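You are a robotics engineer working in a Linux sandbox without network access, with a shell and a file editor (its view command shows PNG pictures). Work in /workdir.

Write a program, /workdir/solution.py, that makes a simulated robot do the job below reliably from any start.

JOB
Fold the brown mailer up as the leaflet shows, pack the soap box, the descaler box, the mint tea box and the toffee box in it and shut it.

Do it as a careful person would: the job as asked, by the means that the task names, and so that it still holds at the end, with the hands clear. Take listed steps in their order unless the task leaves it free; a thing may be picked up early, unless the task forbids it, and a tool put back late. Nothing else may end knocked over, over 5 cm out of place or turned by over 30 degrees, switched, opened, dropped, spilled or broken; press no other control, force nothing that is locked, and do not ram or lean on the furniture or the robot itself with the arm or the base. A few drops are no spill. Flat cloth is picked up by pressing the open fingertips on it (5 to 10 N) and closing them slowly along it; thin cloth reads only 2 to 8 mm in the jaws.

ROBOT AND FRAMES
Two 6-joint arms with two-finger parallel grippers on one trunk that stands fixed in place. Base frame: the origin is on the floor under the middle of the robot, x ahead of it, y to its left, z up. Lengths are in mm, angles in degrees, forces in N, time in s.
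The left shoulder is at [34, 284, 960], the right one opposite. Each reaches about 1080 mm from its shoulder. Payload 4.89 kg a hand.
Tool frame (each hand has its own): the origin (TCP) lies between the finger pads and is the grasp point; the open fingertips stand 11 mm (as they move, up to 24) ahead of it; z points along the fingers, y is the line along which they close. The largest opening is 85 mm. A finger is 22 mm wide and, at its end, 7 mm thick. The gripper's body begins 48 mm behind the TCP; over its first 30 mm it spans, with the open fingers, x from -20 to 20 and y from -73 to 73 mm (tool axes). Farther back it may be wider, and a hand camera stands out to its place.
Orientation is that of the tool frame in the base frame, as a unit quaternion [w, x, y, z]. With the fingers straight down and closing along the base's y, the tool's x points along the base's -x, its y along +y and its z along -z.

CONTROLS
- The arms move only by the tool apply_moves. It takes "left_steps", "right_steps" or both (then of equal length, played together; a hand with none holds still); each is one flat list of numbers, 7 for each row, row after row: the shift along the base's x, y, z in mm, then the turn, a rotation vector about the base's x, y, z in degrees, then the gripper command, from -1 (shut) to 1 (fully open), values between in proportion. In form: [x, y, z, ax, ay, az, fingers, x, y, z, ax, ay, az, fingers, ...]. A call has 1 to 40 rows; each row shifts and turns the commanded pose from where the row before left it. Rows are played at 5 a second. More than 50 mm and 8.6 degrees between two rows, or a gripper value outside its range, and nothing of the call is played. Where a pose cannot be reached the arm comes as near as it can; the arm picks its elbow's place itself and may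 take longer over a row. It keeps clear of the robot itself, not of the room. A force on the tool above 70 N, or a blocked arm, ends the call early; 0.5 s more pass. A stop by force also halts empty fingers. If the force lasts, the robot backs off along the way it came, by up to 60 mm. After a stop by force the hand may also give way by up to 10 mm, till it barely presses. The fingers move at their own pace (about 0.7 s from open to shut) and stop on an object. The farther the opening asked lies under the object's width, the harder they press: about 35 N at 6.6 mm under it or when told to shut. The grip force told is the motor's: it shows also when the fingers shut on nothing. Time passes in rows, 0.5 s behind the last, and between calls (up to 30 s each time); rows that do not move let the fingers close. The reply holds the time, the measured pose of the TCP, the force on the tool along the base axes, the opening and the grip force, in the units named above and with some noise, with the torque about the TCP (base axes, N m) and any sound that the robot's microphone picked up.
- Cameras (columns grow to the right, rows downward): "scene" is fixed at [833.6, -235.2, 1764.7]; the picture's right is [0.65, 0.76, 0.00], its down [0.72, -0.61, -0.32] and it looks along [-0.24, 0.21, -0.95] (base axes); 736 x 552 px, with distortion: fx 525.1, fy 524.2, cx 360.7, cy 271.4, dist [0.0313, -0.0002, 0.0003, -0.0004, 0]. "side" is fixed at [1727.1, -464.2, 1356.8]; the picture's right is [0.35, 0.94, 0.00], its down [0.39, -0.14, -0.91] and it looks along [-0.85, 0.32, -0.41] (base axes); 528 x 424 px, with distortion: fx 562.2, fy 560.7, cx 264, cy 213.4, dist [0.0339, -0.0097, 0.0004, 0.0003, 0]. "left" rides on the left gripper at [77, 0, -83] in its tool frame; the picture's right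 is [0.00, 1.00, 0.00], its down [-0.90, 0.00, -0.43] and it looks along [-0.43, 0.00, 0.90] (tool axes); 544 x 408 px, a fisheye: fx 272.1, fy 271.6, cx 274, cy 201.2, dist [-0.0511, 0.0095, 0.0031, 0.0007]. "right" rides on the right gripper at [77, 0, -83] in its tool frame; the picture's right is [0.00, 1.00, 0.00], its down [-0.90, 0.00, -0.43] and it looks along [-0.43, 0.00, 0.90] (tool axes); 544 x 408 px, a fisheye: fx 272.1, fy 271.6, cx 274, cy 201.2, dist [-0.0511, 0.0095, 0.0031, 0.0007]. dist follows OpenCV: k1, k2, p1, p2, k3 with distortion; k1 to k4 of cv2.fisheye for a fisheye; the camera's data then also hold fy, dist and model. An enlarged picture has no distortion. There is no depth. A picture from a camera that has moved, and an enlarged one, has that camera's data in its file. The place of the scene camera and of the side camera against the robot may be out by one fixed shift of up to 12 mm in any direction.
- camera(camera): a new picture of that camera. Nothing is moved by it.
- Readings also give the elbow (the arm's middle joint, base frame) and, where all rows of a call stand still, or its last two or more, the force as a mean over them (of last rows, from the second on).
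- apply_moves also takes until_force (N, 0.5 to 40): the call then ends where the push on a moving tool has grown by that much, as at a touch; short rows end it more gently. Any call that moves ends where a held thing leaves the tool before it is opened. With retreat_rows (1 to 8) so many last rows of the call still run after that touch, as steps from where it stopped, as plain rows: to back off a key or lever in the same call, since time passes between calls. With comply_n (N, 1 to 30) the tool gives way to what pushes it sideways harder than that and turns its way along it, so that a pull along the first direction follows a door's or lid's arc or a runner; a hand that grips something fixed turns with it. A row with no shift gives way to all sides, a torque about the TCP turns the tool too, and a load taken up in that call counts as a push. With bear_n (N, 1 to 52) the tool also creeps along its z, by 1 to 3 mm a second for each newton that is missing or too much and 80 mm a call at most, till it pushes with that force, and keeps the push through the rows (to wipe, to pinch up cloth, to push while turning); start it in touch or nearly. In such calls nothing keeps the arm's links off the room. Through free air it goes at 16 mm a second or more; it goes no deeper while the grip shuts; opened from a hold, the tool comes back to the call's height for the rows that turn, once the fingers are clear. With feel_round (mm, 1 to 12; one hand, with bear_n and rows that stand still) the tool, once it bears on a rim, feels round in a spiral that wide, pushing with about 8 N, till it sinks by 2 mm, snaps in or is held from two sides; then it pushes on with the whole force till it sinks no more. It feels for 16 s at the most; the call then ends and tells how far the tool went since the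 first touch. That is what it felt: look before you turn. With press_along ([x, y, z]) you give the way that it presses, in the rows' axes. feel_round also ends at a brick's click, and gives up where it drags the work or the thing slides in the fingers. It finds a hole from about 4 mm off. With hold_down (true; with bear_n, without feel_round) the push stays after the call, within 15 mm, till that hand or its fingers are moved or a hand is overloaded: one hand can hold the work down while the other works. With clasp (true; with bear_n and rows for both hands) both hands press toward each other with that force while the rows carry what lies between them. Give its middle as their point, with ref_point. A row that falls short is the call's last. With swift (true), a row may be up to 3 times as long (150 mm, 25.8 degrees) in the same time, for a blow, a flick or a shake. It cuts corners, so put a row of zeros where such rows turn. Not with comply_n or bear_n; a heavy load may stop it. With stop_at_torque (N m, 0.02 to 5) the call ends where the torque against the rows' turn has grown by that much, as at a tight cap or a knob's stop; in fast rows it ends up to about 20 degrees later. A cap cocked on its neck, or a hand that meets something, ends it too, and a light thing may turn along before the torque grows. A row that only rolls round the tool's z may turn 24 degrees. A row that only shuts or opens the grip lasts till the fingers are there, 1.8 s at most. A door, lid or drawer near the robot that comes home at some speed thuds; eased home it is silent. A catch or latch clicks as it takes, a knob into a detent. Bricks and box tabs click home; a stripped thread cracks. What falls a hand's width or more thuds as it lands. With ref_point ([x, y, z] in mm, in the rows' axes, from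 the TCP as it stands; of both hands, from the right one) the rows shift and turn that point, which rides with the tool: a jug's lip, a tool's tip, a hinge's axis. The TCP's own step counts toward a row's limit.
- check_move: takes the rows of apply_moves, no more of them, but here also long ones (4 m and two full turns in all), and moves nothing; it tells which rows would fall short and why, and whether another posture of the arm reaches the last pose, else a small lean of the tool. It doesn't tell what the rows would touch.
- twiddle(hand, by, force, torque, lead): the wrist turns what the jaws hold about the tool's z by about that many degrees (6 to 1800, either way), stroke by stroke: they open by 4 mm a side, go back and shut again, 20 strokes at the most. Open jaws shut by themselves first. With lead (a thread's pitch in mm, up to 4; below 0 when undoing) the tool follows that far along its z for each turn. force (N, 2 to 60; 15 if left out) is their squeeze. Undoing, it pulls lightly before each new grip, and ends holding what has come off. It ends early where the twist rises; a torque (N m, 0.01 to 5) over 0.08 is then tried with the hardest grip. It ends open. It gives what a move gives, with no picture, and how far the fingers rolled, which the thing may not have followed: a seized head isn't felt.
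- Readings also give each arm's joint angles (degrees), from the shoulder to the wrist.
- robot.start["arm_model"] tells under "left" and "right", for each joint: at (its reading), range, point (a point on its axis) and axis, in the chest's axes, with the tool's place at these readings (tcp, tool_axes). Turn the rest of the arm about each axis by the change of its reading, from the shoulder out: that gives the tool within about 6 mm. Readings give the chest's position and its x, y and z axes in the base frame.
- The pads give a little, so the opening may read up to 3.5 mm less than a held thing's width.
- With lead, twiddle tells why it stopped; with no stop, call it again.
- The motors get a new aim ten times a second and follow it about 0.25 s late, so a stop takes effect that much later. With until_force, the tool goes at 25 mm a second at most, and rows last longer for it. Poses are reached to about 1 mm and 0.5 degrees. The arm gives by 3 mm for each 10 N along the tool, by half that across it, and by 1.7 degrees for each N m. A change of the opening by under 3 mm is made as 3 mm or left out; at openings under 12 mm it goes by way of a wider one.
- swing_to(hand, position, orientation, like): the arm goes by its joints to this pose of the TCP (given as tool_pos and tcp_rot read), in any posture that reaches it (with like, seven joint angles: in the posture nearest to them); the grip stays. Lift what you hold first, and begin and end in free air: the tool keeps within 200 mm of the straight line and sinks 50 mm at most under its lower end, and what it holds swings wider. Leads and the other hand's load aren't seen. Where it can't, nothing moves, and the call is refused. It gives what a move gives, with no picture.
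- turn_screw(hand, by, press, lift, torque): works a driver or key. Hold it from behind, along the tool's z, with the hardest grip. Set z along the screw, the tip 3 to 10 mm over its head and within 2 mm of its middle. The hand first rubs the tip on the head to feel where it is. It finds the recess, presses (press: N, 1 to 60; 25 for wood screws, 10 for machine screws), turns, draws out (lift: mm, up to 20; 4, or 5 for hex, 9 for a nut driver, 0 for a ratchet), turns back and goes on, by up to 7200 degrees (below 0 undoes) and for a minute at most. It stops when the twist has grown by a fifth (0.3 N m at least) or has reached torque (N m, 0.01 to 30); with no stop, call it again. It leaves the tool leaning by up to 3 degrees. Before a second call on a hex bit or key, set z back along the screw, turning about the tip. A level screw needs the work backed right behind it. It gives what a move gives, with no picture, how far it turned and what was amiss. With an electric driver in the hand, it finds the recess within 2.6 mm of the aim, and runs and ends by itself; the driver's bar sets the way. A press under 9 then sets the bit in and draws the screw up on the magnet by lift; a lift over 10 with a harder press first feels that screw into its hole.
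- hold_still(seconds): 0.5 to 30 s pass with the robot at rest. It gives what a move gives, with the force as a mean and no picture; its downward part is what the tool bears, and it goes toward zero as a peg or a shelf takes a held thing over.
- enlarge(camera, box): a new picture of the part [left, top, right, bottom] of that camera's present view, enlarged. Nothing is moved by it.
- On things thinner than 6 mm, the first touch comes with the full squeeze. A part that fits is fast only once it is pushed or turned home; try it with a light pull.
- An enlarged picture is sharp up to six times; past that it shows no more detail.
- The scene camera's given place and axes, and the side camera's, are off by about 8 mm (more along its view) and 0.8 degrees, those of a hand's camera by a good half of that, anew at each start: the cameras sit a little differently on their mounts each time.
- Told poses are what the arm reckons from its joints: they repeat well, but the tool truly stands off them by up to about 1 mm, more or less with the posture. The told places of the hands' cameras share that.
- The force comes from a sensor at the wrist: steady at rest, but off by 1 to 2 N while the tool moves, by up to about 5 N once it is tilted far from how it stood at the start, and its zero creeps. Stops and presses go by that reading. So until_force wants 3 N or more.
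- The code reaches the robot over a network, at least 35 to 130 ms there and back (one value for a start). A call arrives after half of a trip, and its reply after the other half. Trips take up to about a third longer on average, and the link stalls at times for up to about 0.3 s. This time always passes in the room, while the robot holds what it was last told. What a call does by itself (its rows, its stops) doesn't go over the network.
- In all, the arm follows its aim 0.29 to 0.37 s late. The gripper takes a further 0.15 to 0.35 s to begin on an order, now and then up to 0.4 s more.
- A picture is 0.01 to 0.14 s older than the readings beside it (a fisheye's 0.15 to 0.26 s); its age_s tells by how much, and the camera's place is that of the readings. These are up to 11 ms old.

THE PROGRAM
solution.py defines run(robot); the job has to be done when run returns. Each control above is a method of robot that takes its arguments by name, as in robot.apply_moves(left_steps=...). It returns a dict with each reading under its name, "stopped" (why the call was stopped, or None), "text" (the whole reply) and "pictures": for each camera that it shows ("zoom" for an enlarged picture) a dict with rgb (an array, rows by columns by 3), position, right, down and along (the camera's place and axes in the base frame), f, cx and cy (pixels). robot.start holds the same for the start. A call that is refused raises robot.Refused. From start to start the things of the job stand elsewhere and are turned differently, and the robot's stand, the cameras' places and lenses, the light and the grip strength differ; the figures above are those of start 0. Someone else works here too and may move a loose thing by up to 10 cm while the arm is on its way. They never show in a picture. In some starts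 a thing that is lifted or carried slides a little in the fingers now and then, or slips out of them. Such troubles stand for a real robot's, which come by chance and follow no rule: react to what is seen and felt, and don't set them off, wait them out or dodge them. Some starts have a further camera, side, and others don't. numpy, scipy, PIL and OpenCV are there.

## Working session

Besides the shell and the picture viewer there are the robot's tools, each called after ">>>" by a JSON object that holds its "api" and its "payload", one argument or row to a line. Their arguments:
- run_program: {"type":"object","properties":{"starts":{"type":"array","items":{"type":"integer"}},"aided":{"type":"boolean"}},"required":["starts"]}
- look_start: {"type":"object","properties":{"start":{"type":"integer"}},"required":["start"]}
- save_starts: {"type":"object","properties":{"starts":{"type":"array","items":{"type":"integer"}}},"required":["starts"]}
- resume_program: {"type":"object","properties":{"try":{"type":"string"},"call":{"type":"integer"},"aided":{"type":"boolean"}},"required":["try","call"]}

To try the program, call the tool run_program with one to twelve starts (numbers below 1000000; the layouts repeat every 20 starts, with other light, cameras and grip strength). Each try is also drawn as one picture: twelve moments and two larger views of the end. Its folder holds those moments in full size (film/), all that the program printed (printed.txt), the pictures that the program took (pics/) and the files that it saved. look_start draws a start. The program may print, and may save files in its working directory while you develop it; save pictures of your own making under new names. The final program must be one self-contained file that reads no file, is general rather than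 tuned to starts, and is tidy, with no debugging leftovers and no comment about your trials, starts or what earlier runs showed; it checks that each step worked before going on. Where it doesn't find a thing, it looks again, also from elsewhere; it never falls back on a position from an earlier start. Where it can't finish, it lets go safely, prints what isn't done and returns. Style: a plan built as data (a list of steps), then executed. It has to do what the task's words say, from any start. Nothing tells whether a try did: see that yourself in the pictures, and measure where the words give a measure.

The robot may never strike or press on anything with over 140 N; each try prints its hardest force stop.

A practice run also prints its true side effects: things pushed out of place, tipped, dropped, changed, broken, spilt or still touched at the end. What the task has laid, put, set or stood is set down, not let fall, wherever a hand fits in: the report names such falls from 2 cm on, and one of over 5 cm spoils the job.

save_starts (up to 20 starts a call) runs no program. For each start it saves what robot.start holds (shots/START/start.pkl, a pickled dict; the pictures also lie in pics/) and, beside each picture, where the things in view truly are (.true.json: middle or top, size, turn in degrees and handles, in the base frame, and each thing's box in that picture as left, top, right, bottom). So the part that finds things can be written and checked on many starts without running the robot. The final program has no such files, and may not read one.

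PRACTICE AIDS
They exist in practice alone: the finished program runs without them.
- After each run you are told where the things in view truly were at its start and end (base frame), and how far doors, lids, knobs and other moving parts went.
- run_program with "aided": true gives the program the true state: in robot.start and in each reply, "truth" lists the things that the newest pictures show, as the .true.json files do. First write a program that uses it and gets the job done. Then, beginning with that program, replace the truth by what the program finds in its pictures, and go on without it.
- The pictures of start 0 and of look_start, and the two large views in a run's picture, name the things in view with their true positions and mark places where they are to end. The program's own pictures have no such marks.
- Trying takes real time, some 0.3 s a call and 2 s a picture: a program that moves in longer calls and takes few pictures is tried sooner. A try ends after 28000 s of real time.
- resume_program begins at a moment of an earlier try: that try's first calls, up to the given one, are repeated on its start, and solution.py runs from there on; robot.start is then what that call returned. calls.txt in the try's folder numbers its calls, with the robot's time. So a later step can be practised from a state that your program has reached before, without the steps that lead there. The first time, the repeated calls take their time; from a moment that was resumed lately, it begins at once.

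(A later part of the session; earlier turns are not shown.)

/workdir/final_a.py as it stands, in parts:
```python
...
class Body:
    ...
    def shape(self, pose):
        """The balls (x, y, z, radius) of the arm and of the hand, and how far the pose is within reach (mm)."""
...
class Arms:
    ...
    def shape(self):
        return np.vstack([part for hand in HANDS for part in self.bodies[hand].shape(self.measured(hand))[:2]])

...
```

>>> {"api": "run_program", "payload": {
  "starts": [140,142,143,147,150,151,152,153,156,159,145,149]
}}

```text
start 140: the program ran to its end; ended at 946 s after 497 calls; force stops 0; side effects: none; picture: runs/063_start140/film.png
truly, at the start (base frame, mm): brown mailer middle [632.0, -95.0, 741.0], turned -5.0 degrees; soap box middle [433.0, 116.0, 749.0], turned 87.0 degrees; brown mailer inside top [632.0, -91.0, 743.0], turned -5.0 degrees; descaler box middle [303.0, 104.0, 748.0], turned 34.0 degrees; mint tea box middle [987.0, -96.0, 749.0], turned 14.0 degrees; toffee box middle [829.0, 18.0, 748.0], turned -130.0 degrees; brown mailer front wall middle [623.0, -184.0, 741.0], turned to 0.0 degrees (shut 90.0, open 0.0); brown mailer right front ear middle [744.0, -194.0, 741.0], turned to -0.0 degrees (shut 90.0, open 0.0); leaflet middle [562.0, 314.0, 873.0], turned 5.0 degrees; brown mailer left front ear middle [503.0, -171.0, 741.0], turned to -0.0 degrees (shut 90.0, open 0.0); brown mailer right outer wall middle [760.0, -107.0, 741.0], turned to -0.0 degrees (shut 90.0, open 0.0); brown mailer tuck flap middle [657.0, 166.0, 741.0], turned to -0.0 degrees (shut 90.0, open 0.0); brown mailer right wall top middle [794.0, -111.0, 741.0], turned to 0.0 degrees (shut 90.0, open 0.0);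 brown mailer right inner wall middle [827.0, -114.0, 741.0], turned to 0.0 degrees (shut 90.0, open 0.0); brown mailer left outer wall middle [503.0, -83.0, 741.0], turned to -0.0 degrees (shut 90.0, open 0.0); brown mailer lid middle [649.0, 82.0, 741.0], turned to -0.0 degrees (shut 90.0, open 0.0)
truly, at the end (base frame, mm): brown mailer middle [597.0, -132.0, 741.0], turned -90.0 degrees; soap box middle [627.0, -90.0, 752.0], turned -92.0 degrees; brown mailer inside top [601.0, -132.0, 743.0], turned -90.0 degrees; descaler box middle [626.0, -172.0, 751.0], turned -90.0 degrees; mint tea box middle [571.0, -92.0, 752.0], turned 90.0 degrees; toffee box middle [577.0, -171.0, 751.0], turned 90.0 degrees; leaflet middle [562.0, 314.0, 873.0], turned 5.0 degrees
truly, parts that move: brown mailer front wall turns from 90 (shut) to 0 (open) degrees: 0 at the start, 0 to 144.8 on the way, 89.2 at the end; brown mailer right front ear turns from 90 (shut) to 0 (open) degrees: -0 at the start, -23.3 to 153.1 on the way, 89.5 at the end; brown mailer left front ear turns from 90 (shut) to 0 (open) degrees: -0 at the start, -23.3 to 154.1 on the way, 89.5 at the end; brown mailer right outer wall turns from 90 (shut) to 0 (open) degrees: -0 at the start, -2 to 90.4 on the way, 89.6 at the end; brown mailer tuck flap turns from 90 (shut) to 0 (open) degrees: -0 at the start, -0.4 to 114.7 on the way, 89.9 at the end; brown mailer right wall top turns from 90 (shut) to 0 (open) degrees: 0 at the start, 0 to 98.4 on the way, 86.4 at the end; brown mailer right inner wall turns from 90 (shut) to 0 (open) degrees: 0 at the start, 0 to 110 on the way, 92.9 at the end; brown mailer left outer wall turns from 90 (shut) to 0 (open) degrees: -0 at the start, -0.3 to 90.4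 on the way, 89.6 at the end
The mailer is folded, packed and shut.

start 142: the program ran to its end; ended at 883 s after 500 calls; force stops 0; side effects: none; picture: runs/063_start142/film.png
truly, at the start (base frame, mm): brown mailer middle [677.0, -83.0, 741.0], turned -25.0 degrees; soap box middle [389.0, -51.0, 749.0], turned -74.0 degrees; brown mailer inside top [679.0, -79.0, 743.0], turned -25.0 degrees; descaler box middle [517.0, 174.0, 748.0], turned 91.0 degrees; mint tea box middle [931.0, 152.0, 749.0], turned 114.0 degrees; toffee box middle [1010.0, -46.0, 748.0], turned -139.0 degrees; leaflet middle [613.0, 376.0, 873.0], turned 6.0 degrees; brown mailer left lid wing middle [654.0, 125.0, 741.0], turned to 0.0 degrees (shut 90.0, open 0.0); brown mailer left front ear middle [530.0, -111.0, 741.0], turned to -0.0 degrees (shut 90.0, open 0.0); brown mailer front wall middle [639.0, -163.0, 741.0], turned to 0.0 degrees (shut 90.0, open 0.0); brown mailer left back ear middle [605.0, 49.0, 741.0], turned to 0.0 degrees (shut 90.0, open 0.0); brown mailer left outer wall middle [560.0, -28.0, 741.0], turned to -0.0 degrees (shut 90.0, open 0.0); brown mailer left wall top middle [530.0, -13.0, 741.0], turned to 0.0 degrees (shut 90.0, open 0.0); brown mailer tuck flap middle [789.0, 154.0, 741.0], turned to -0.0 degrees (shut 90.0, open 0.0); brown mailer left inner wall middle [499.0, 1.0, 741.0], turned to 0.0 degrees (shut 90.0, open 0.0); brown mailer lid middle [753.0, 78.0, 741.0], turned to -0.0 degrees (shut 90.0, open 0.0)
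truly, at the end (base frame, mm): brown mailer middle [597.0, -81.0, 741.0], turned -91.0 degrees; soap box middle [626.0, -40.0, 752.0], turned -91.0 degrees; brown mailer inside top [601.0, -81.0, 743.0], turned -91.0 degrees; descaler box middle [625.0, -122.0, 751.0], turned -90.0 degrees; mint tea box middle [574.0, -40.0, 752.0], turned -91.0 degrees; toffee box middle [575.0, -120.0, 751.0], turned 90.0 degrees; leaflet middle [613.0, 376.0, 873.0], turned 6.0 degrees
truly, parts that move: brown mailer left lid wing turns from 90 (shut) to 0 (open) degrees: 0 at the start, 0 to 160 on the way, 94.6 at the end; brown mailer left front ear turns from 90 (shut) to 0 (open) degrees: -0 at the start, -22 to 153.7 on the way, 89.5 at the end; brown mailer front wall turns from 90 (shut) to 0 (open) degrees: 0 at the start, 0 to 144.3 on the way, 89.2 at the end; brown mailer left back ear turns from 90 (shut) to 0 (open) degrees: 0 at the start, -23.1 to 150.7 on the way, 89.5 at the end; brown mailer left outer wall turns from 90 (shut) to 0 (open) degrees: -0 at the start, -0.6 to 90.4 on the way, 89.6 at the end; brown mailer left wall top turns from 90 (shut) to 0 (open) degrees: 0 at the start, -0.9 to 99.4 on the way, 92.8 at the end; brown mailer tuck flap turns from 90 (shut) to 0 (open) degrees: -0 at the start, -0.1 to 115.7 on the way, 89.7 at the end; brown mailer left inner wall turns from 90 (shut) to 0 (open) degrees: 0 at the start, 0 to 108.3 on the way, 86.5 at the end
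The mailer is folded, packed and shut.

start 143: the program ran to its end; ended at 969 s after 524 calls; force stops 0; side effects: none; picture: runs/063_start143/film.png
truly, at the start (base frame, mm): brown mailer middle [595.0, -172.0, 741.0], turned -37.0 degrees; soap box middle [335.0, -166.0, 749.0], turned 28.0 degrees; brown mailer inside top [597.0, -169.0, 743.0], turned -37.0 degrees; descaler box middle [294.0, -24.0, 748.0], turned 70.0 degrees; mint tea box middle [878.0, -154.0, 749.0], turned 161.0 degrees; toffee box middle [941.0, -1.0, 748.0], turned 81.0 degrees; leaflet middle [631.0, 262.0, 873.0], turned 9.0 degrees; brown mailer left lid wing middle [614.0, 36.0, 741.0], turned to 0.0 degrees (shut 90.0, open 0.0); brown mailer left back ear middle [551.0, -29.0, 741.0], turned to 0.0 degrees (shut 90.0, open 0.0); brown mailer left inner wall middle [438.0, -55.0, 741.0], turned to 0.0 degrees (shut 90.0, open 0.0); brown mailer left wall top middle [464.0, -75.0, 741.0], turned to 0.0 degrees (shut 90.0, open 0.0); brown mailer lid middle [701.0, -30.0, 741.0], turned to -0.0 degrees (shut 90.0, open 0.0); brown mailer tuck flap middle [751.0, 38.0, 741.0], turned to -0.0 degrees (shut 90.0, open 0.0); brown mailer front wall middle [542.0, -244.0, 741.0], turned to 0.0 degrees (shut 90.0, open 0.0); brown mailer left outer wall middle [492.0, -95.0, 741.0], turned to -0.0 degrees (shut 90.0, open 0.0); brown mailer right front ear middle [640.0, -315.0, 741.0], turned to -0.0 degrees (shut 90.0, open 0.0)
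truly, at the end (base frame, mm): brown mailer middle [597.0, -184.0, 741.0], turned -90.0 degrees; soap box middle [624.0, -141.0, 752.0], turned -91.0 degrees; brown mailer inside top [601.0, -184.0, 743.0], turned -90.0 degrees; descaler box middle [623.0, -222.0, 751.0], turned -90.0 degrees; mint tea box middle [572.0, -143.0, 752.0], turned -90.0 degrees; toffee box middle [574.0, -222.0, 751.0], turned -90.0 degrees; brown mailer right wall top middle [597.0, -279.0, 802.0], turned to 91.4 degrees (shut 90.0, open 0.0)
truly, parts that move: brown mailer left lid wing turns from 90 (shut) to 0 (open) degrees: 0 at the start, 0 to 159 on the way, 93.9 at the end; brown mailer left back ear turns from 90 (shut) to 0 (open) degrees: 0 at the start, -23 to 150.7 on the way, 90 at the end; brown mailer left inner wall turns from 90 (shut) to 0 (open) degrees: 0 at the start, 0 to 109.3 on the way, 86.8 at the end; brown mailer left wall top turns from 90 (shut) to 0 (open) degrees: 0 at the start, -0.9 to 98.5 on the way, 92.5 at the end; brown mailer lid turns from 90 (shut) to 0 (open) degrees: -0 at the start, -33 to 89.9 on the way, 89.9 at the end; brown mailer tuck flap turns from 90 (shut) to 0 (open) degrees: -0 at the start, -0 to 116 on the way, 89.8 at the end; brown mailer front wall turns from 90 (shut) to 0 (open) degrees: 0 at the start, 0 to 144.6 on the way, 89.2 at the end; brown mailer left outer wall turns from 90 (shut) to 0 (open) degrees: -0 at the start, -0.3 to 90.4 on the way, 89.6 at the end
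Trying to pack the descaler box: the descaler box is not in the jaws
The mailer is folded, packed and shut.

start 147: the program ran to its end; ended at 982 s after 555 calls; force stops 0; side effects: none; picture: runs/063_start147/film.png
truly, at the start (base frame, mm): brown mailer middle [616.0, -46.0, 741.0], turned -32.0 degrees; soap box middle [304.0, -139.0, 749.0], turned -83.0 degrees; brown mailer inside top [618.0, -43.0, 743.0], turned -32.0 degrees; descaler box middle [352.0, 91.0, 748.0], turned 107.0 degrees; mint tea box middle [994.0, -120.0, 749.0], turned 145.0 degrees; toffee box middle [951.0, 16.0, 748.0], turned -163.0 degrees; leaflet middle [586.0, 322.0, 873.0], turned 4.0 degrees; brown mailer right front ear middle [672.0, -185.0, 741.0], turned to -0.0 degrees (shut 90.0, open 0.0); brown mailer left lid wing middle [618.0, 163.0, 741.0], turned to 0.0 degrees (shut 90.0, open 0.0); brown mailer front wall middle [569.0, -122.0, 741.0], turned to 0.0 degrees (shut 90.0, open 0.0); brown mailer tuck flap middle [755.0, 176.0, 741.0], turned to -0.0 degrees (shut 90.0, open 0.0); brown mailer lid middle [710.0, 104.0, 741.0], turned to -0.0 degrees (shut 90.0, open 0.0); brown mailer left back ear middle [560.0, 93.0, 741.0], turned to 0.0 degrees (shut 90.0, open 0.0); brown mailer right outer wall middle [726.0, -115.0, 741.0], turned to -0.0 degrees (shut 90.0, open 0.0); brown mailer right wall top middle [755.0, -132.0, 741.0], turned to 0.0 degrees (shut 90.0, open 0.0); brown mailer back wall middle [664.0, 30.0, 741.0], turned to -0.0 degrees (shut 90.0, open 0.0)
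truly, at the end (base frame, mm): brown mailer middle [598.0, -136.0, 741.0], turned -91.0 degrees; soap box middle [628.0, -94.0, 752.0], turned 88.0 degrees; brown mailer inside top [602.0, -136.0, 743.0], turned -91.0 degrees; descaler box middle [625.0, -174.0, 751.0], turned -91.0 degrees; mint tea box middle [575.0, -92.0, 752.0], turned -91.0 degrees; toffee box middle [576.0, -173.0, 751.0], turned 89.0 degrees; leaflet middle [586.0, 322.0, 873.0], turned 4.0 degrees
truly, parts that move: brown mailer right front ear turns from 90 (shut) to 0 (open) degrees: -0 at the start, -22.9 to 154.6 on the way, 89.5 at the end; brown mailer left lid wing turns from 90 (shut) to 0 (open) degrees: 0 at the start, 0 to 160.2 on the way, 94.6 at the end; brown mailer front wall turns from 90 (shut) to 0 (open) degrees: 0 at the start, 0 to 144.6 on the way, 89.3 at the end; brown mailer tuck flap turns from 90 (shut) to 0 (open) degrees: -0 at the start, -0 to 116.7 on the way, 89.7 at the end; brown mailer lid turns from 90 (shut) to 0 (open) degrees: -0 at the start, -32.8 to 90 on the way, 89.9 at the end; brown mailer left back ear turns from 90 (shut) to 0 (open) degrees: 0 at the start, -20.3 to 146.9 on the way, 90 at the end; brown mailer right outer wall turns from 90 (shut) to 0 (open) degrees: -0 at the start, -2 to 90.4 on the way, 89.5 at the end; brown mailer right wall top turns from 90 (shut) to 0 (open) degrees: 0 at the start, 0 to 98.3 on the way, 90.4 at the end
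Trying to pack the descaler box: the descaler box is not in the jaws
The mailer is folded, packed and shut.

start 150: the program ran to its end; ended at 978 s after 533 calls; force stops 0; side effects: none; picture: runs/063_start150/film.png
truly, at the start (base frame, mm): brown mailer middle [690.0, -101.0, 741.0], turned -8.0 degrees; soap box middle [282.0, -29.0, 749.0], turned 151.0 degrees; brown mailer inside top [691.0, -97.0, 743.0], turned -8.0 degrees; descaler box middle [472.0, 104.0, 748.0], turned -76.0 degrees; mint tea box middle [867.0, 147.0, 749.0], turned -116.0 degrees; toffee box middle [1005.0, 90.0, 748.0], turned 75.0 degrees; leaflet middle [571.0, 332.0, 873.0], turned 1.0 degrees; brown mailer left lid wing middle [607.0, 91.0, 741.0], turned to 0.0 degrees (shut 90.0, open 0.0); brown mailer front wall middle [678.0, -189.0, 741.0], turned to 0.0 degrees (shut 90.0, open 0.0); brown mailer left front ear middle [558.0, -171.0, 741.0], turned to -0.0 degrees (shut 90.0, open 0.0); brown mailer tuck flap middle [727.0, 158.0, 741.0], turned to -0.0 degrees (shut 90.0, open 0.0); brown mailer lid middle [715.0, 75.0, 741.0], turned to -0.0 degrees (shut 90.0, open 0.0); brown mailer right front ear middle [798.0, -205.0, 741.0], turned to -0.0 degrees (shut 90.0, open 0.0); brown mailer left back ear middle [583.0, 3.0, 741.0], turned to 0.0 degrees (shut 90.0, open 0.0); brown mailer left outer wall middle [563.0, -83.0, 741.0], turned to -0.0 degrees (shut 90.0, open 0.0); brown mailer left wall top middle [529.0, -78.0, 741.0], turned to 0.0 degrees (shut 90.0, open 0.0)
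truly, at the end (base frame, mm): brown mailer middle [598.0, -133.0, 741.0], turned -90.0 degrees; soap box middle [625.0, -91.0, 752.0], turned -90.0 degrees; brown mailer inside top [602.0, -133.0, 743.0], turned -90.0 degrees; descaler box middle [625.0, -171.0, 751.0], turned 91.0 degrees; mint tea box middle [576.0, -91.0, 752.0], turned 90.0 degrees; toffee box middle [579.0, -170.0, 751.0], turned -89.0 degrees; leaflet middle [571.0, 332.0, 873.0], turned 1.0 degrees
truly, parts that move: brown mailer left lid wing turns from 90 (shut) to 0 (open) degrees: 0 at the start, 0 to 159.9 on the way, 94.1 at the end; brown mailer front wall turns from 90 (shut) to 0 (open) degrees: 0 at the start, 0 to 144.3 on the way, 89.3 at the end; brown mailer left front ear turns from 90 (shut) to 0 (open) degrees: -0 at the start, -22.2 to 155 on the way, 89.5 at the end; brown mailer tuck flap turns from 90 (shut) to 0 (open) degrees: -0 at the start, -0 to 115.3 on the way, 89.8 at the end; brown mailer lid turns from 90 (shut) to 0 (open) degrees: -0 at the start, -32.2 to 89.8 on the way, 89.8 at the end; brown mailer right front ear turns from 90 (shut) to 0 (open) degrees: -0 at the start, -22.2 to 155.1 on the way, 89.5 at the end; brown mailer left back ear turns from 90 (shut) to 0 (open) degrees: 0 at the start, -21.3 to 148.9 on the way, 89.5 at the end; brown mailer left outer wall turns from 90 (shut) to 0 (open) degrees: -0 at the start, -0.4 to 90.4 on the way, 89.5 at the end
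Trying to put the toffee box ready: the toffee box is not in the jaws
The mailer is folded, packed and shut.

start 151: the program ran to its end; ended at 990 s after 537 calls; force stops 0; side effects: none; picture: runs/063_start151/film.png
truly, at the start (base frame, mm): brown mailer middle [679.0, 73.0, 741.0], turned 149.0 degrees; soap box middle [381.0, -16.0, 749.0], turned -126.0 degrees; brown mailer inside top [677.0, 70.0, 743.0], turned 149.0 degrees; descaler box middle [379.0, 102.0, 748.0], turned 139.0 degrees; mint tea box middle [1063.0, -136.0, 749.0], turned 2.0 degrees; toffee box middle [965.0, -43.0, 748.0], turned -50.0 degrees; brown mailer right inner wall middle [511.0, 175.0, 741.0], turned to 0.0 degrees (shut 90.0, open 0.0); brown mailer right wall top middle [540.0, 158.0, 741.0], turned to 0.0 degrees (shut 90.0, open 0.0); brown mailer right front ear middle [621.0, 212.0, 741.0], turned to -0.0 degrees (shut 90.0, open 0.0); brown mailer right outer wall middle [569.0, 140.0, 741.0], turned to -0.0 degrees (shut 90.0, open 0.0); leaflet middle [769.0, 327.0, 873.0], turned -3.0 degrees; brown mailer left lid wing middle [680.0, -136.0, 741.0], turned to 0.0 degrees (shut 90.0, open 0.0); brown mailer right back ear middle [530.0, 61.0, 741.0], turned to 0.0 degrees (shut 90.0, open 0.0); brown mailer front wall middle [725.0, 150.0, 741.0], turned to 0.0 degrees (shut 90.0, open 0.0); brown mailer tuck flap middle [543.0, -150.0, 741.0], turned to -0.0 degrees (shut 90.0, open 0.0); brown mailer left back ear middle [737.0, -65.0, 741.0], turned to 0.0 degrees (shut 90.0, open 0.0)
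truly, at the end (base frame, mm): brown mailer middle [597.0, -135.0, 741.0], turned -90.0 degrees; soap box middle [623.0, -92.0, 752.0], turned 90.0 degrees; brown mailer inside top [601.0, -135.0, 743.0], turned -90.0 degrees; descaler box middle [623.0, -173.0, 751.0], turned 91.0 degrees; mint tea box middle [572.0, -94.0, 752.0], turned -89.0 degrees; toffee box middle [575.0, -173.0, 751.0], turned -89.0 degrees
truly, parts that move: brown mailer right inner wall turns from 90 (shut) to 0 (open) degrees: 0 at the start, 0 to 109.3 on the way, 90.2 at the end; brown mailer right wall top turns from 90 (shut) to 0 (open) degrees: 0 at the start, 0 to 98.4 on the way, 89.1 at the end; brown mailer right front ear turns from 90 (shut) to 0 (open) degrees: -0 at the start, -21.8 to 151.6 on the way, 89.5 at the end; brown mailer right outer wall turns from 90 (shut) to 0 (open) degrees: -0 at the start, -2 to 90.4 on the way, 89.5 at the end; brown mailer left lid wing turns from 90 (shut) to 0 (open) degrees: 0 at the start, 0 to 160.6 on the way, 95 at the end; brown mailer right back ear turns from 90 (shut) to 0 (open) degrees: 0 at the start, -21.6 to 148.9 on the way, 89.5 at the end; brown mailer front wall turns from 90 (shut) to 0 (open) degrees: 0 at the start, 0 to 144.2 on the way, 89.3 at the end; brown mailer tuck flap turns from 90 (shut) to 0 (open) degrees: -0 at the start, -0.1 to 116.4 on the way, 90 at the end
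The mailer is folded, packed and shut.

start 152: the program ran to its end; ended at 911 s after 495 calls; force stops 0; side effects: none; picture: runs/063_start152/film.png
truly, at the start (base frame, mm): brown mailer middle [659.0, -203.0, 741.0], turned -27.0 degrees; soap box middle [313.0, 8.0, 749.0], turned -77.0 degrees; brown mailer inside top [661.0, -200.0, 743.0], turned -27.0 degrees; descaler box middle [293.0, -137.0, 748.0], turned 121.0 degrees; mint tea box middle [929.0, -19.0, 749.0], turned 152.0 degrees; toffee box middle [933.0, 82.0, 748.0], turned -172.0 degrees; brown mailer right front ear middle [728.0, -336.0, 741.0], turned to -0.0 degrees (shut 90.0, open 0.0); brown mailer front wall middle [619.0, -283.0, 741.0], turned to 0.0 degrees (shut 90.0, open 0.0); leaflet middle [702.0, 233.0, 873.0], turned -1.0 degrees; brown mailer right outer wall middle [774.0, -261.0, 741.0], turned to -0.0 degrees (shut 90.0, open 0.0); brown mailer right wall top middle [805.0, -276.0, 741.0], turned to 0.0 degrees (shut 90.0, open 0.0); brown mailer right inner wall middle [834.0, -291.0, 741.0], turned to 0.0 degrees (shut 90.0, open 0.0); brown mailer right back ear middle [807.0, -179.0, 741.0], turned to 0.0 degrees (shut 90.0, open 0.0); brown mailer left front ear middle [511.0, -228.0, 741.0], turned to -0.0 degrees (shut 90.0, open 0.0); brown mailer back wall middle [699.0, -123.0, 741.0], turned to -0.0 degrees (shut 90.0, open 0.0); brown mailer left lid wing middle [641.0, 5.0, 741.0], turned to 0.0 degrees (shut 90.0, open 0.0)
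truly, at the end (base frame, mm): brown mailer middle [595.0, -230.0, 741.0], turned -90.0 degrees; soap box middle [624.0, -190.0, 752.0], turned 90.0 degrees; brown mailer inside top [599.0, -230.0, 743.0], turned -90.0 degrees; descaler box middle [619.0, -270.0, 751.0], turned -89.0 degrees; mint tea box middle [571.0, -190.0, 752.0], turned -90.0 degrees; toffee box middle [573.0, -269.0, 751.0], turned 90.0 degrees; brown mailer right wall top middle [595.0, -325.0, 803.0], turned to 87.4 degrees (shut 90.0, open 0.0); brown mailer right front ear middle [562.0, -325.0, 771.0], turned to 89.5 degrees (shut 90.0, open 0.0); brown mailer right outer wall middle [595.0, -328.0, 772.0], turned to 89.6 degrees (shut 90.0, open 0.0); brown mailer right lid wing middle [595.0, -316.0, 779.0], turned to 93.6 degrees (shut 90.0, open 0.0); brown mailer right inner wall middle [595.0, -321.0, 773.0], turned to 91.9 degrees (shut 90.0, open 0.0)
truly, parts that move: brown mailer right front ear turns from 90 (shut) to 0 (open) degrees: -0 at the start, -22.1 to 151.6 on the way, 89.5 at the end; brown mailer front wall turns from 90 (shut) to 0 (open) degrees: 0 at the start, 0 to 144.3 on the way, 89.3 at the end; brown mailer right outer wall turns from 90 (shut) to 0 (open) degrees: -0 at the start, -2 to 90.4 on the way, 89.6 at the end; brown mailer right wall top turns from 90 (shut) to 0 (open) degrees: 0 at the start, 0 to 98.4 on the way, 87.4 at the end; brown mailer right inner wall turns from 90 (shut) to 0 (open) degrees: 0 at the start, 0 to 109.1 on the way, 91.9 at the end; brown mailer right back ear turns from 90 (shut) to 0 (open) degrees: 0 at the start, -22.2 to 149 on the way, 89.5 at the end; brown mailer left front ear turns from 90 (shut) to 0 (open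) degrees: -0 at the start, -22.1 to 153.9 on the way, 89.5 at the end; brown mailer back wall turns from 90 (shut) to 0 (open) degrees: -0 at the start, -0 to 145.8 on the way, 90.2 at the end
The mailer is folded, packed and shut.

start 153: the program ran to its end; ended at 916 s after 501 calls; force stops 0; side effects: none; picture: runs/063_start153/film.png
truly, at the start (base frame, mm): brown mailer middle [676.0, -103.0, 741.0], turned -20.0 degrees; soap box middle [392.0, -59.0, 749.0], turned -102.0 degrees; brown mailer inside top [677.0, -99.0, 743.0], turned -20.0 degrees; descaler box middle [414.0, -180.0, 748.0], turned -129.0 degrees; mint tea box middle [989.0, 121.0, 749.0], turned -117.0 degrees; toffee box middle [956.0, -45.0, 748.0], turned -145.0 degrees; brown mailer left front ear middle [532.0, -145.0, 741.0], turned to -0.0 degrees (shut 90.0, open 0.0); brown mailer front wall middle [646.0, -187.0, 741.0], turned to 0.0 degrees (shut 90.0, open 0.0); brown mailer left lid wing middle [633.0, 102.0, 741.0], turned to 0.0 degrees (shut 90.0, open 0.0); leaflet middle [760.0, 319.0, 873.0], turned -7.0 degrees; brown mailer left outer wall middle [554.0, -60.0, 741.0], turned to -0.0 degrees (shut 90.0, open 0.0); brown mailer right front ear middle [760.0, -227.0, 741.0], turned to -0.0 degrees (shut 90.0, open 0.0); brown mailer left back ear middle [591.0, 21.0, 741.0], turned to 0.0 degrees (shut 90.0, open 0.0); brown mailer left wall top middle [522.0, -48.0, 741.0], turned to 0.0 degrees (shut 90.0, open 0.0); brown mailer left inner wall middle [491.0, -37.0, 741.0], turned to 0.0 degrees (shut 90.0, open 0.0); brown mailer tuck flap middle [764.0, 143.0, 741.0], turned to -0.0 degrees (shut 90.0, open 0.0)
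truly, at the end (base frame, mm): brown mailer middle [601.0, -134.0, 741.0], turned -90.0 degrees; soap box middle [630.0, -94.0, 752.0], turned 89.0 degrees; brown mailer inside top [605.0, -134.0, 743.0], turned -90.0 degrees; descaler box middle [628.0, -175.0, 751.0], turned 91.0 degrees; mint tea box middle [578.0, -94.0, 752.0], turned 89.0 degrees; toffee box middle [581.0, -173.0, 751.0], turned 90.0 degrees
truly, parts that move: brown mailer left front ear turns from 90 (shut) to 0 (open) degrees: -0 at the start, -24.4 to 154.3 on the way, 89.5 at the end; brown mailer front wall turns from 90 (shut) to 0 (open) degrees: 0 at the start, 0 to 145.1 on the way, 89.3 at the end; brown mailer left lid wing turns from 90 (shut) to 0 (open) degrees: 0 at the start, 0 to 160.9 on the way, 95.1 at the end; brown mailer left outer wall turns from 90 (shut) to 0 (open) degrees: -0 at the start, -0.2 to 90.4 on the way, 89.6 at the end; brown mailer right front ear turns from 90 (shut) to 0 (open) degrees: -0 at the start, -24.4 to 149 on the way, 89.5 at the end; brown mailer left back ear turns from 90 (shut) to 0 (open) degrees: 0 at the start, -17.6 to 149.5 on the way, 89.5 at the end; brown mailer left wall top turns from 90 (shut) to 0 (open) degrees: 0 at the start, -0.9 to 98.3 on the way, 90.7 at the end; brown mailer left inner wall turns from 90 (shut) to 0 (open) degrees: 0 at the start, 0 to 109.5 on the way, 88.6 at the end
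The mailer is folded, packed and shut.

start 156: the program ran to its end; ended at 913 s after 508 calls; force stops 0; side effects: none; picture: runs/063_start156/film.png
truly, at the start (base frame, mm): brown mailer middle [628.0, -80.0, 741.0], turned -2.0 degrees; soap box middle [338.0, -109.0, 749.0], turned 53.0 degrees; brown mailer inside top [628.0, -76.0, 743.0], turned -2.0 degrees; descaler box middle [402.0, 107.0, 748.0], turned -167.0 degrees; mint tea box middle [937.0, -102.0, 749.0], turned -131.0 degrees; toffee box middle [902.0, 95.0, 748.0], turned 140.0 degrees; leaflet middle [682.0, 318.0, 873.0], turned -6.0 degrees; brown mailer tuck flap middle [636.0, 182.0, 741.0], turned to -0.0 degrees (shut 90.0, open 0.0); brown mailer left lid wing middle [524.0, 102.0, 741.0], turned to 0.0 degrees (shut 90.0, open 0.0); brown mailer lid middle [633.0, 98.0, 741.0], turned to -0.0 degrees (shut 90.0, open 0.0); brown mailer back wall middle [631.0, 10.0, 741.0], turned to -0.0 degrees (shut 90.0, open 0.0); brown mailer left back ear middle [509.0, 12.0, 741.0], turned to 0.0 degrees (shut 90.0, open 0.0); brown mailer right lid wing middle [743.0, 95.0, 741.0], turned to 0.0 degrees (shut 90.0, open 0.0); brown mailer right back ear middle [752.0, 5.0, 741.0], turned to 0.0 degrees (shut 90.0, open 0.0); brown mailer left outer wall middle [499.0, -76.0, 741.0], turned to -0.0 degrees (shut 90.0, open 0.0); brown mailer left wall top middle [465.0, -74.0, 741.0], turned to 0.0 degrees (shut 90.0, open 0.0)
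truly, at the end (base frame, mm): brown mailer middle [597.0, -133.0, 741.0], turned -90.0 degrees; soap box middle [626.0, -92.0, 752.0], turned -90.0 degrees; brown mailer inside top [601.0, -133.0, 743.0], turned -90.0 degrees; descaler box middle [626.0, -172.0, 751.0], turned 90.0 degrees; mint tea box middle [574.0, -92.0, 752.0], turned 90.0 degrees; toffee box middle [577.0, -172.0, 751.0], turned 91.0 degrees
truly, parts that move: brown mailer tuck flap turns from 90 (shut) to 0 (open) degrees: -0 at the start, -0.1 to 116.9 on the way, 89.7 at the end; brown mailer left lid wing turns from 90 (shut) to 0 (open) degrees: 0 at the start, 0 to 160.1 on the way, 94.8 at the end; brown mailer lid turns from 90 (shut) to 0 (open) degrees: -0 at the start, -33.3 to 89.9 on the way, 89.9 at the end; brown mailer back wall turns from 90 (shut) to 0 (open) degrees: -0 at the start, -0 to 144.6 on the way, 89.6 at the end; brown mailer left back ear turns from 90 (shut) to 0 (open) degrees: 0 at the start, -19.1 to 148.8 on the way, 89.5 at the end; brown mailer right lid wing turns from 90 (shut) to 0 (open) degrees: 0 at the start, 0 to 158 on the way, 93.1 at the end; brown mailer right back ear turns from 90 (shut) to 0 (open) degrees: 0 at the start, -19.1 to 150.1 on the way, 89.5 at the end; brown mailer left outer wall turns from 90 (shut) to 0 (open) degrees: -0 at the start, -0.5 to 90.4 on the way, 89.5 at the end
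The mailer is folded, packed and shut.

start 159: the program ran to its end; ended at 879 s after 488 calls; force stops 0; side effects: none; picture: runs/063_start159/film.png
truly, at the start (base frame, mm): brown mailer middle [645.0, -119.0, 741.0], turned 12.0 degrees; soap box middle [316.0, 80.0, 749.0], turned -73.0 degrees; brown mailer inside top [644.0, -115.0, 743.0], turned 12.0 degrees; descaler box middle [357.0, -54.0, 748.0], turned 99.0 degrees; mint tea box middle [950.0, -151.0, 749.0], turned -103.0 degrees; toffee box middle [827.0, 97.0, 748.0], turned -163.0 degrees; leaflet middle [654.0, 291.0, 873.0], turned -1.0 degrees; brown mailer tuck flap middle [591.0, 137.0, 741.0], turned to -0.0 degrees (shut 90.0, open 0.0); brown mailer right lid wing middle [716.0, 78.0, 741.0], turned to 0.0 degrees (shut 90.0, open 0.0); brown mailer lid middle [609.0, 54.0, 741.0], turned to -0.0 degrees (shut 90.0, open 0.0); brown mailer right back ear middle [746.0, -8.0, 741.0], turned to 0.0 degrees (shut 90.0, open 0.0); brown mailer left front ear middle [544.0, -230.0, 741.0], turned to -0.0 degrees (shut 90.0, open 0.0); brown mailer back wall middle [627.0, -31.0, 741.0], turned to -0.0 degrees (shut 90.0, open 0.0); brown mailer front wall middle [663.0, -207.0, 741.0], turned to 0.0 degrees (shut 90.0, open 0.0); brown mailer left lid wing middle [501.0, 33.0, 741.0], turned to 0.0 degrees (shut 90.0, open 0.0); brown mailer left outer wall middle [519.0, -146.0, 741.0], turned to -0.0 degrees (shut 90.0, open 0.0)
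truly, at the end (base frame, mm): brown mailer middle [597.0, -182.0, 741.0], turned -90.0 degrees; soap box middle [624.0, -140.0, 752.0], turned 91.0 degrees; brown mailer inside top [601.0, -182.0, 743.0], turned -90.0 degrees; descaler box middle [623.0, -220.0, 751.0], turned -90.0 degrees; mint tea box middle [573.0, -141.0, 752.0], turned 90.0 degrees; toffee box middle [577.0, -220.0, 751.0], turned 91.0 degrees
truly, parts that move: brown mailer tuck flap turns from 90 (shut) to 0 (open) degrees: -0 at the start, -0 to 115.9 on the way, 89.5 at the end; brown mailer right lid wing turns from 90 (shut) to 0 (open) degrees: 0 at the start, 0 to 157.9 on the way, 93.3 at the end; brown mailer lid turns from 90 (shut) to 0 (open) degrees: -0 at the start, -32.5 to 90.1 on the way, 90.1 at the end; brown mailer right back ear turns from 90 (shut) to 0 (open) degrees: 0 at the start, -24.2 to 146.5 on the way, 89.5 at the end; brown mailer left front ear turns from 90 (shut) to 0 (open) degrees: -0 at the start, -22 to 152.8 on the way, 89.5 at the end; brown mailer back wall turns from 90 (shut) to 0 (open) degrees: -0 at the start, -0 to 146.5 on the way, 90 at the end; brown mailer front wall turns from 90 (shut) to 0 (open) degrees: 0 at the start, 0 to 144.3 on the way, 89.3 at the end; brown mailer left lid wing turns from 90 (shut) to 0 (open) degrees: 0 at the start, 0 to 159.4 on the way, 94.3 at the end
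The mailer is folded, packed and shut.

start 145: the program ran to its end; ended at 955 s after 540 calls; force stops 0; side effects: none; picture: runs/063_start145/film.png
truly, at the start (base frame, mm): brown mailer middle [666.0, -83.0, 741.0], turned 7.0 degrees; soap box middle [470.0, 40.0, 749.0], turned -59.0 degrees; brown mailer inside top [666.0, -79.0, 743.0], turned 7.0 degrees; descaler box middle [369.0, -123.0, 748.0], turned 152.0 degrees; mint tea box middle [992.0, -144.0, 749.0], turned -117.0 degrees; toffee box middle [963.0, -20.0, 748.0], turned -101.0 degrees; leaflet middle [710.0, 331.0, 873.0], turned -3.0 degrees; brown mailer left front ear middle [556.0, -184.0, 741.0], turned to -0.0 degrees (shut 90.0, open 0.0); brown mailer front wall middle [676.0, -171.0, 741.0], turned to 0.0 degrees (shut 90.0, open 0.0); brown mailer tuck flap middle [636.0, 177.0, 741.0], turned to -0.0 degrees (shut 90.0, open 0.0); brown mailer lid middle [646.0, 94.0, 741.0], turned to -0.0 degrees (shut 90.0, open 0.0); brown mailer right lid wing middle [755.0, 107.0, 741.0], turned to 0.0 degrees (shut 90.0, open 0.0); brown mailer left outer wall middle [538.0, -97.0, 741.0], turned to -0.0 degrees (shut 90.0, open 0.0); brown mailer left wall top middle [505.0, -101.0, 741.0], turned to 0.0 degrees (shut 90.0, open 0.0); brown mailer left inner wall middle [471.0, -105.0, 741.0], turned to 0.0 degrees (shut 90.0, open 0.0); brown mailer right front ear middle [797.0, -156.0, 741.0], turned to -0.0 degrees (shut 90.0, open 0.0)
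truly, at the end (base frame, mm): brown mailer middle [595.0, -135.0, 741.0], turned -91.0 degrees; soap box middle [626.0, -94.0, 752.0], turned 89.0 degrees; brown mailer inside top [599.0, -135.0, 743.0], turned -91.0 degrees; descaler box middle [621.0, -175.0, 751.0], turned -91.0 degrees; mint tea box middle [574.0, -93.0, 752.0], turned 89.0 degrees; toffee box middle [573.0, -174.0, 751.0], turned 89.0 degrees
truly, parts that move: brown mailer left front ear turns from 90 (shut) to 0 (open) degrees: -0 at the start, -20.9 to 157.3 on the way, 89.5 at the end; brown mailer front wall turns from 90 (shut) to 0 (open) degrees: 0 at the start, 0 to 143.9 on the way, 89.2 at the end; brown mailer tuck flap turns from 90 (shut) to 0 (open) degrees: -0 at the start, -0 to 119.9 on the way, 90.1 at the end; brown mailer lid turns from 90 (shut) to 0 (open) degrees: -0 at the start, -33 to 89.5 on the way, 89.5 at the end; brown mailer right lid wing turns from 90 (shut) to 0 (open) degrees: 0 at the start, 0 to 159.4 on the way, 94.2 at the end; brown mailer left outer wall turns from 90 (shut) to 0 (open) degrees: -0 at the start, -0.1 to 90.4 on the way, 89.6 at the end; brown mailer left wall top turns from 90 (shut) to 0 (open) degrees: 0 at the start, -0.9 to 99.5 on the way, 91.6 at the end; brown mailer left inner wall turns from 90 (shut) to 0 (open) degrees: 0 at the start, 0 to 109.8 on the way, 87.8 at the end
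Trying to put the soap box ready: the soap box is not in the jaws
The mailer is folded, packed and shut.

start 149: the program ran to its end; ended at 964 s after 517 calls; force stops 0; side effects: none; picture: runs/063_start149/film.png
truly, at the start (base frame, mm): brown mailer middle [675.0, -65.0, 741.0], turned -20.0 degrees; soap box middle [447.0, -163.0, 749.0], turned 67.0 degrees; brown mailer inside top [677.0, -62.0, 743.0], turned -20.0 degrees; descaler box middle [363.0, 83.0, 748.0], turned -143.0 degrees; mint tea box middle [1002.0, -89.0, 749.0], turned -147.0 degrees; toffee box middle [996.0, 62.0, 748.0], turned -132.0 degrees; leaflet middle [686.0, 348.0, 873.0], turned 0.0 degrees; brown mailer left lid wing middle [635.0, 140.0, 741.0], turned to 0.0 degrees (shut 90.0, open 0.0); brown mailer left back ear middle [592.0, 59.0, 741.0], turned to 0.0 degrees (shut 90.0, open 0.0); brown mailer left inner wall middle [491.0, 3.0, 741.0], turned to 0.0 degrees (shut 90.0, open 0.0); brown mailer left wall top middle [523.0, -9.0, 741.0], turned to 0.0 degrees (shut 90.0, open 0.0); brown mailer left outer wall middle [554.0, -21.0, 741.0], turned to -0.0 degrees (shut 90.0, open 0.0); brown mailer lid middle [737.0, 101.0, 741.0], turned to -0.0 degrees (shut 90.0, open 0.0); brown mailer tuck flap middle [766.0, 180.0, 741.0], turned to -0.0 degrees (shut 90.0, open 0.0); brown mailer back wall middle [706.0, 19.0, 741.0], turned to -0.0 degrees (shut 90.0, open 0.0); brown mailer right front ear middle [758.0, -190.0, 741.0], turned to -0.0 degrees (shut 90.0, open 0.0)
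truly, at the end (base frame, mm): brown mailer middle [598.0, -135.0, 741.0], turned -89.0 degrees; soap box middle [627.0, -92.0, 752.0], turned -90.0 degrees; brown mailer inside top [602.0, -135.0, 743.0], turned -89.0 degrees; descaler box middle [628.0, -174.0, 751.0], turned 91.0 degrees; mint tea box middle [576.0, -94.0, 752.0], turned 91.0 degrees; toffee box middle [579.0, -173.0, 751.0], turned 92.0 degrees
truly, parts that move: brown mailer left lid wing turns from 90 (shut) to 0 (open) degrees: 0 at the start, 0 to 159.8 on the way, 94.5 at the end; brown mailer left back ear turns from 90 (shut) to 0 (open) degrees: 0 at the start, -22.9 to 147.2 on the way, 90 at the end; brown mailer left inner wall turns from 90 (shut) to 0 (open) degrees: 0 at the start, 0 to 110.3 on the way, 89.1 at the end; brown mailer left wall top turns from 90 (shut) to 0 (open) degrees: 0 at the start, -0.9 to 98.1 on the way, 90.3 at the end; brown mailer left outer wall turns from 90 (shut) to 0 (open) degrees: -0 at the start, -0.1 to 90.4 on the way, 89.6 at the end; brown mailer lid turns from 90 (shut) to 0 (open) degrees: -0 at the start, -32.6 to 89.9 on the way, 89.9 at the end; brown mailer tuck flap turns from 90 (shut) to 0 (open) degrees: -0 at the start, -0 to 116 on the way, 89.7 at the end; brown mailer back wall turns from 90 (shut) to 0 (open) degrees: -0 at the start, -0 to 146 on the way, 89.8 at the end
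Trying to put the mint tea box ready: no room to put the box
The mailer is folded, packed and shut.
```

View /workdir/runs/063_start147/film.png

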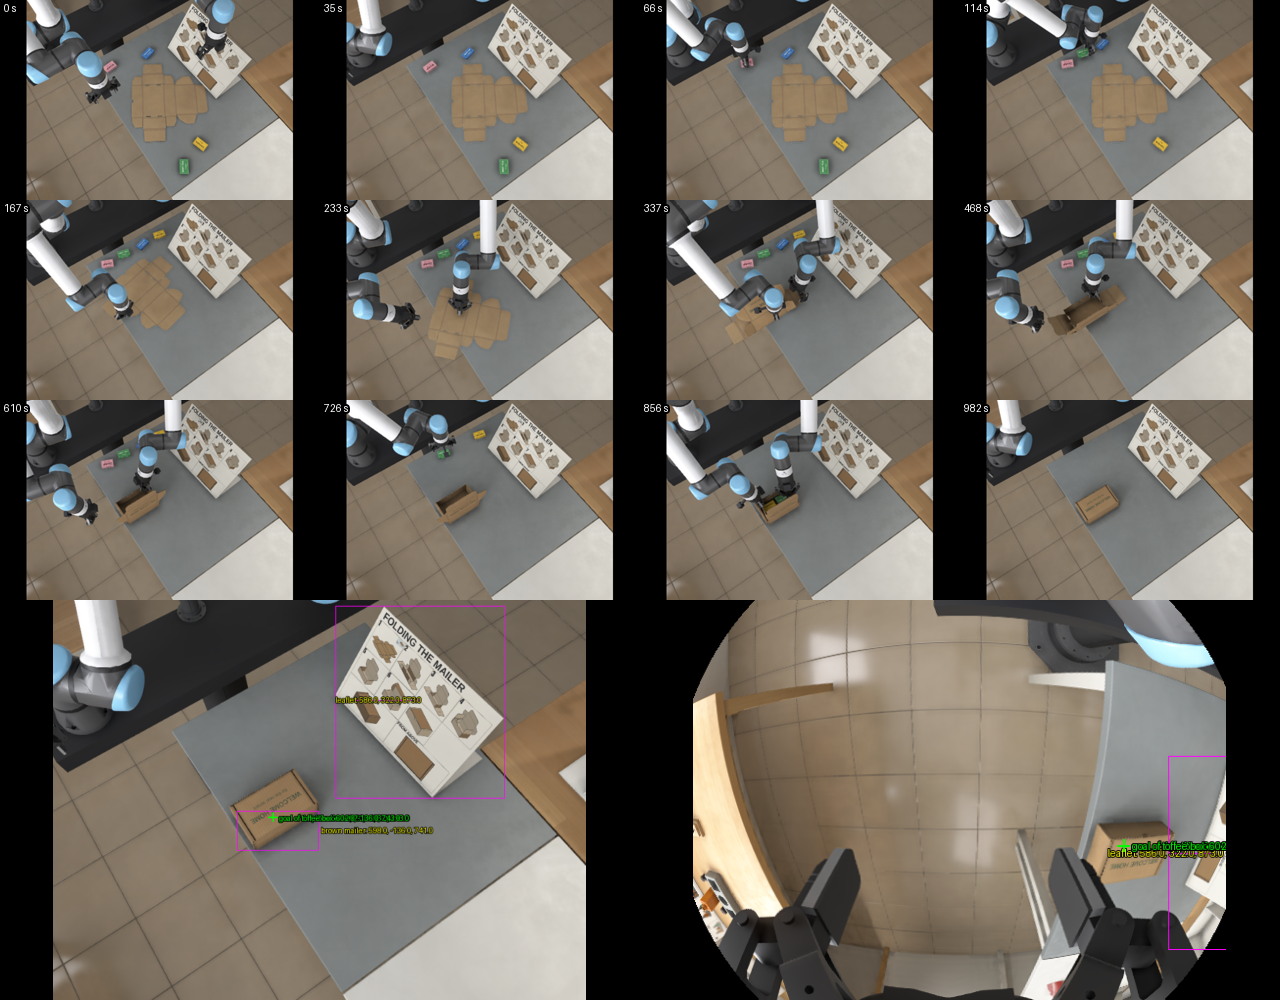

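```bash
cd /workdir; ls runs/063_start147 runs/063_start147/film; for d in runs/063_*; do echo == $d; grep -c . $d/calls.txt; grep -i 'thud\|left the tool' $d/calls.txt | head -5; done; tail -5 runs/063_start147/calls.txt
```

```text
runs/063_start147:
calls.txt
film
film.png
pics
printed.txt
solution.py

runs/063_start147/film:
00_0s.png
01_35s.png
02_66s.png
03_114s.png
04_167s.png
05_233s.png
06_337s.png
07_468s.png
08_610s.png
09_726s.png
10_856s.png
11_982s.png
== runs/063_start140
497
== runs/063_start142
500
== runs/063_start143
524
== runs/063_start145
540
== runs/063_start147
555
== runs/063_start149
517
== runs/063_start150
533
== runs/063_start151
537
== runs/063_start152
495
== runs/063_start153
501
== runs/063_start156
508
== runs/063_start159
488
551 974.8 s apply_moves
552 975.9 s hold_still
553 975.9 s enlarge
554 976.0 s camera
555 981.7 s apply_moves
```

```bash
cd /workdir && python - <<'E'
import glob,cv2,numpy as np
ims=[]
for d in sorted(glob.glob('runs/063_*')):
    f=sorted(glob.glob(d+'/film/*.png'))[-1]
    im=cv2.imread(f); h,w=im.shape[:2]
    im=cv2.resize(im,(400,300),interpolation=cv2.INTER_AREA)
    cv2.putText(im,d[-3:],(5,20),0,0.7,(0,0,255),2); ims.append(im)
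cv2.imwrite('mine/ends063.png',np.vstack([np.hstack(ims[i:i+4]) for i in range(0,12,4)]))
E
```

```text
(no output)
```

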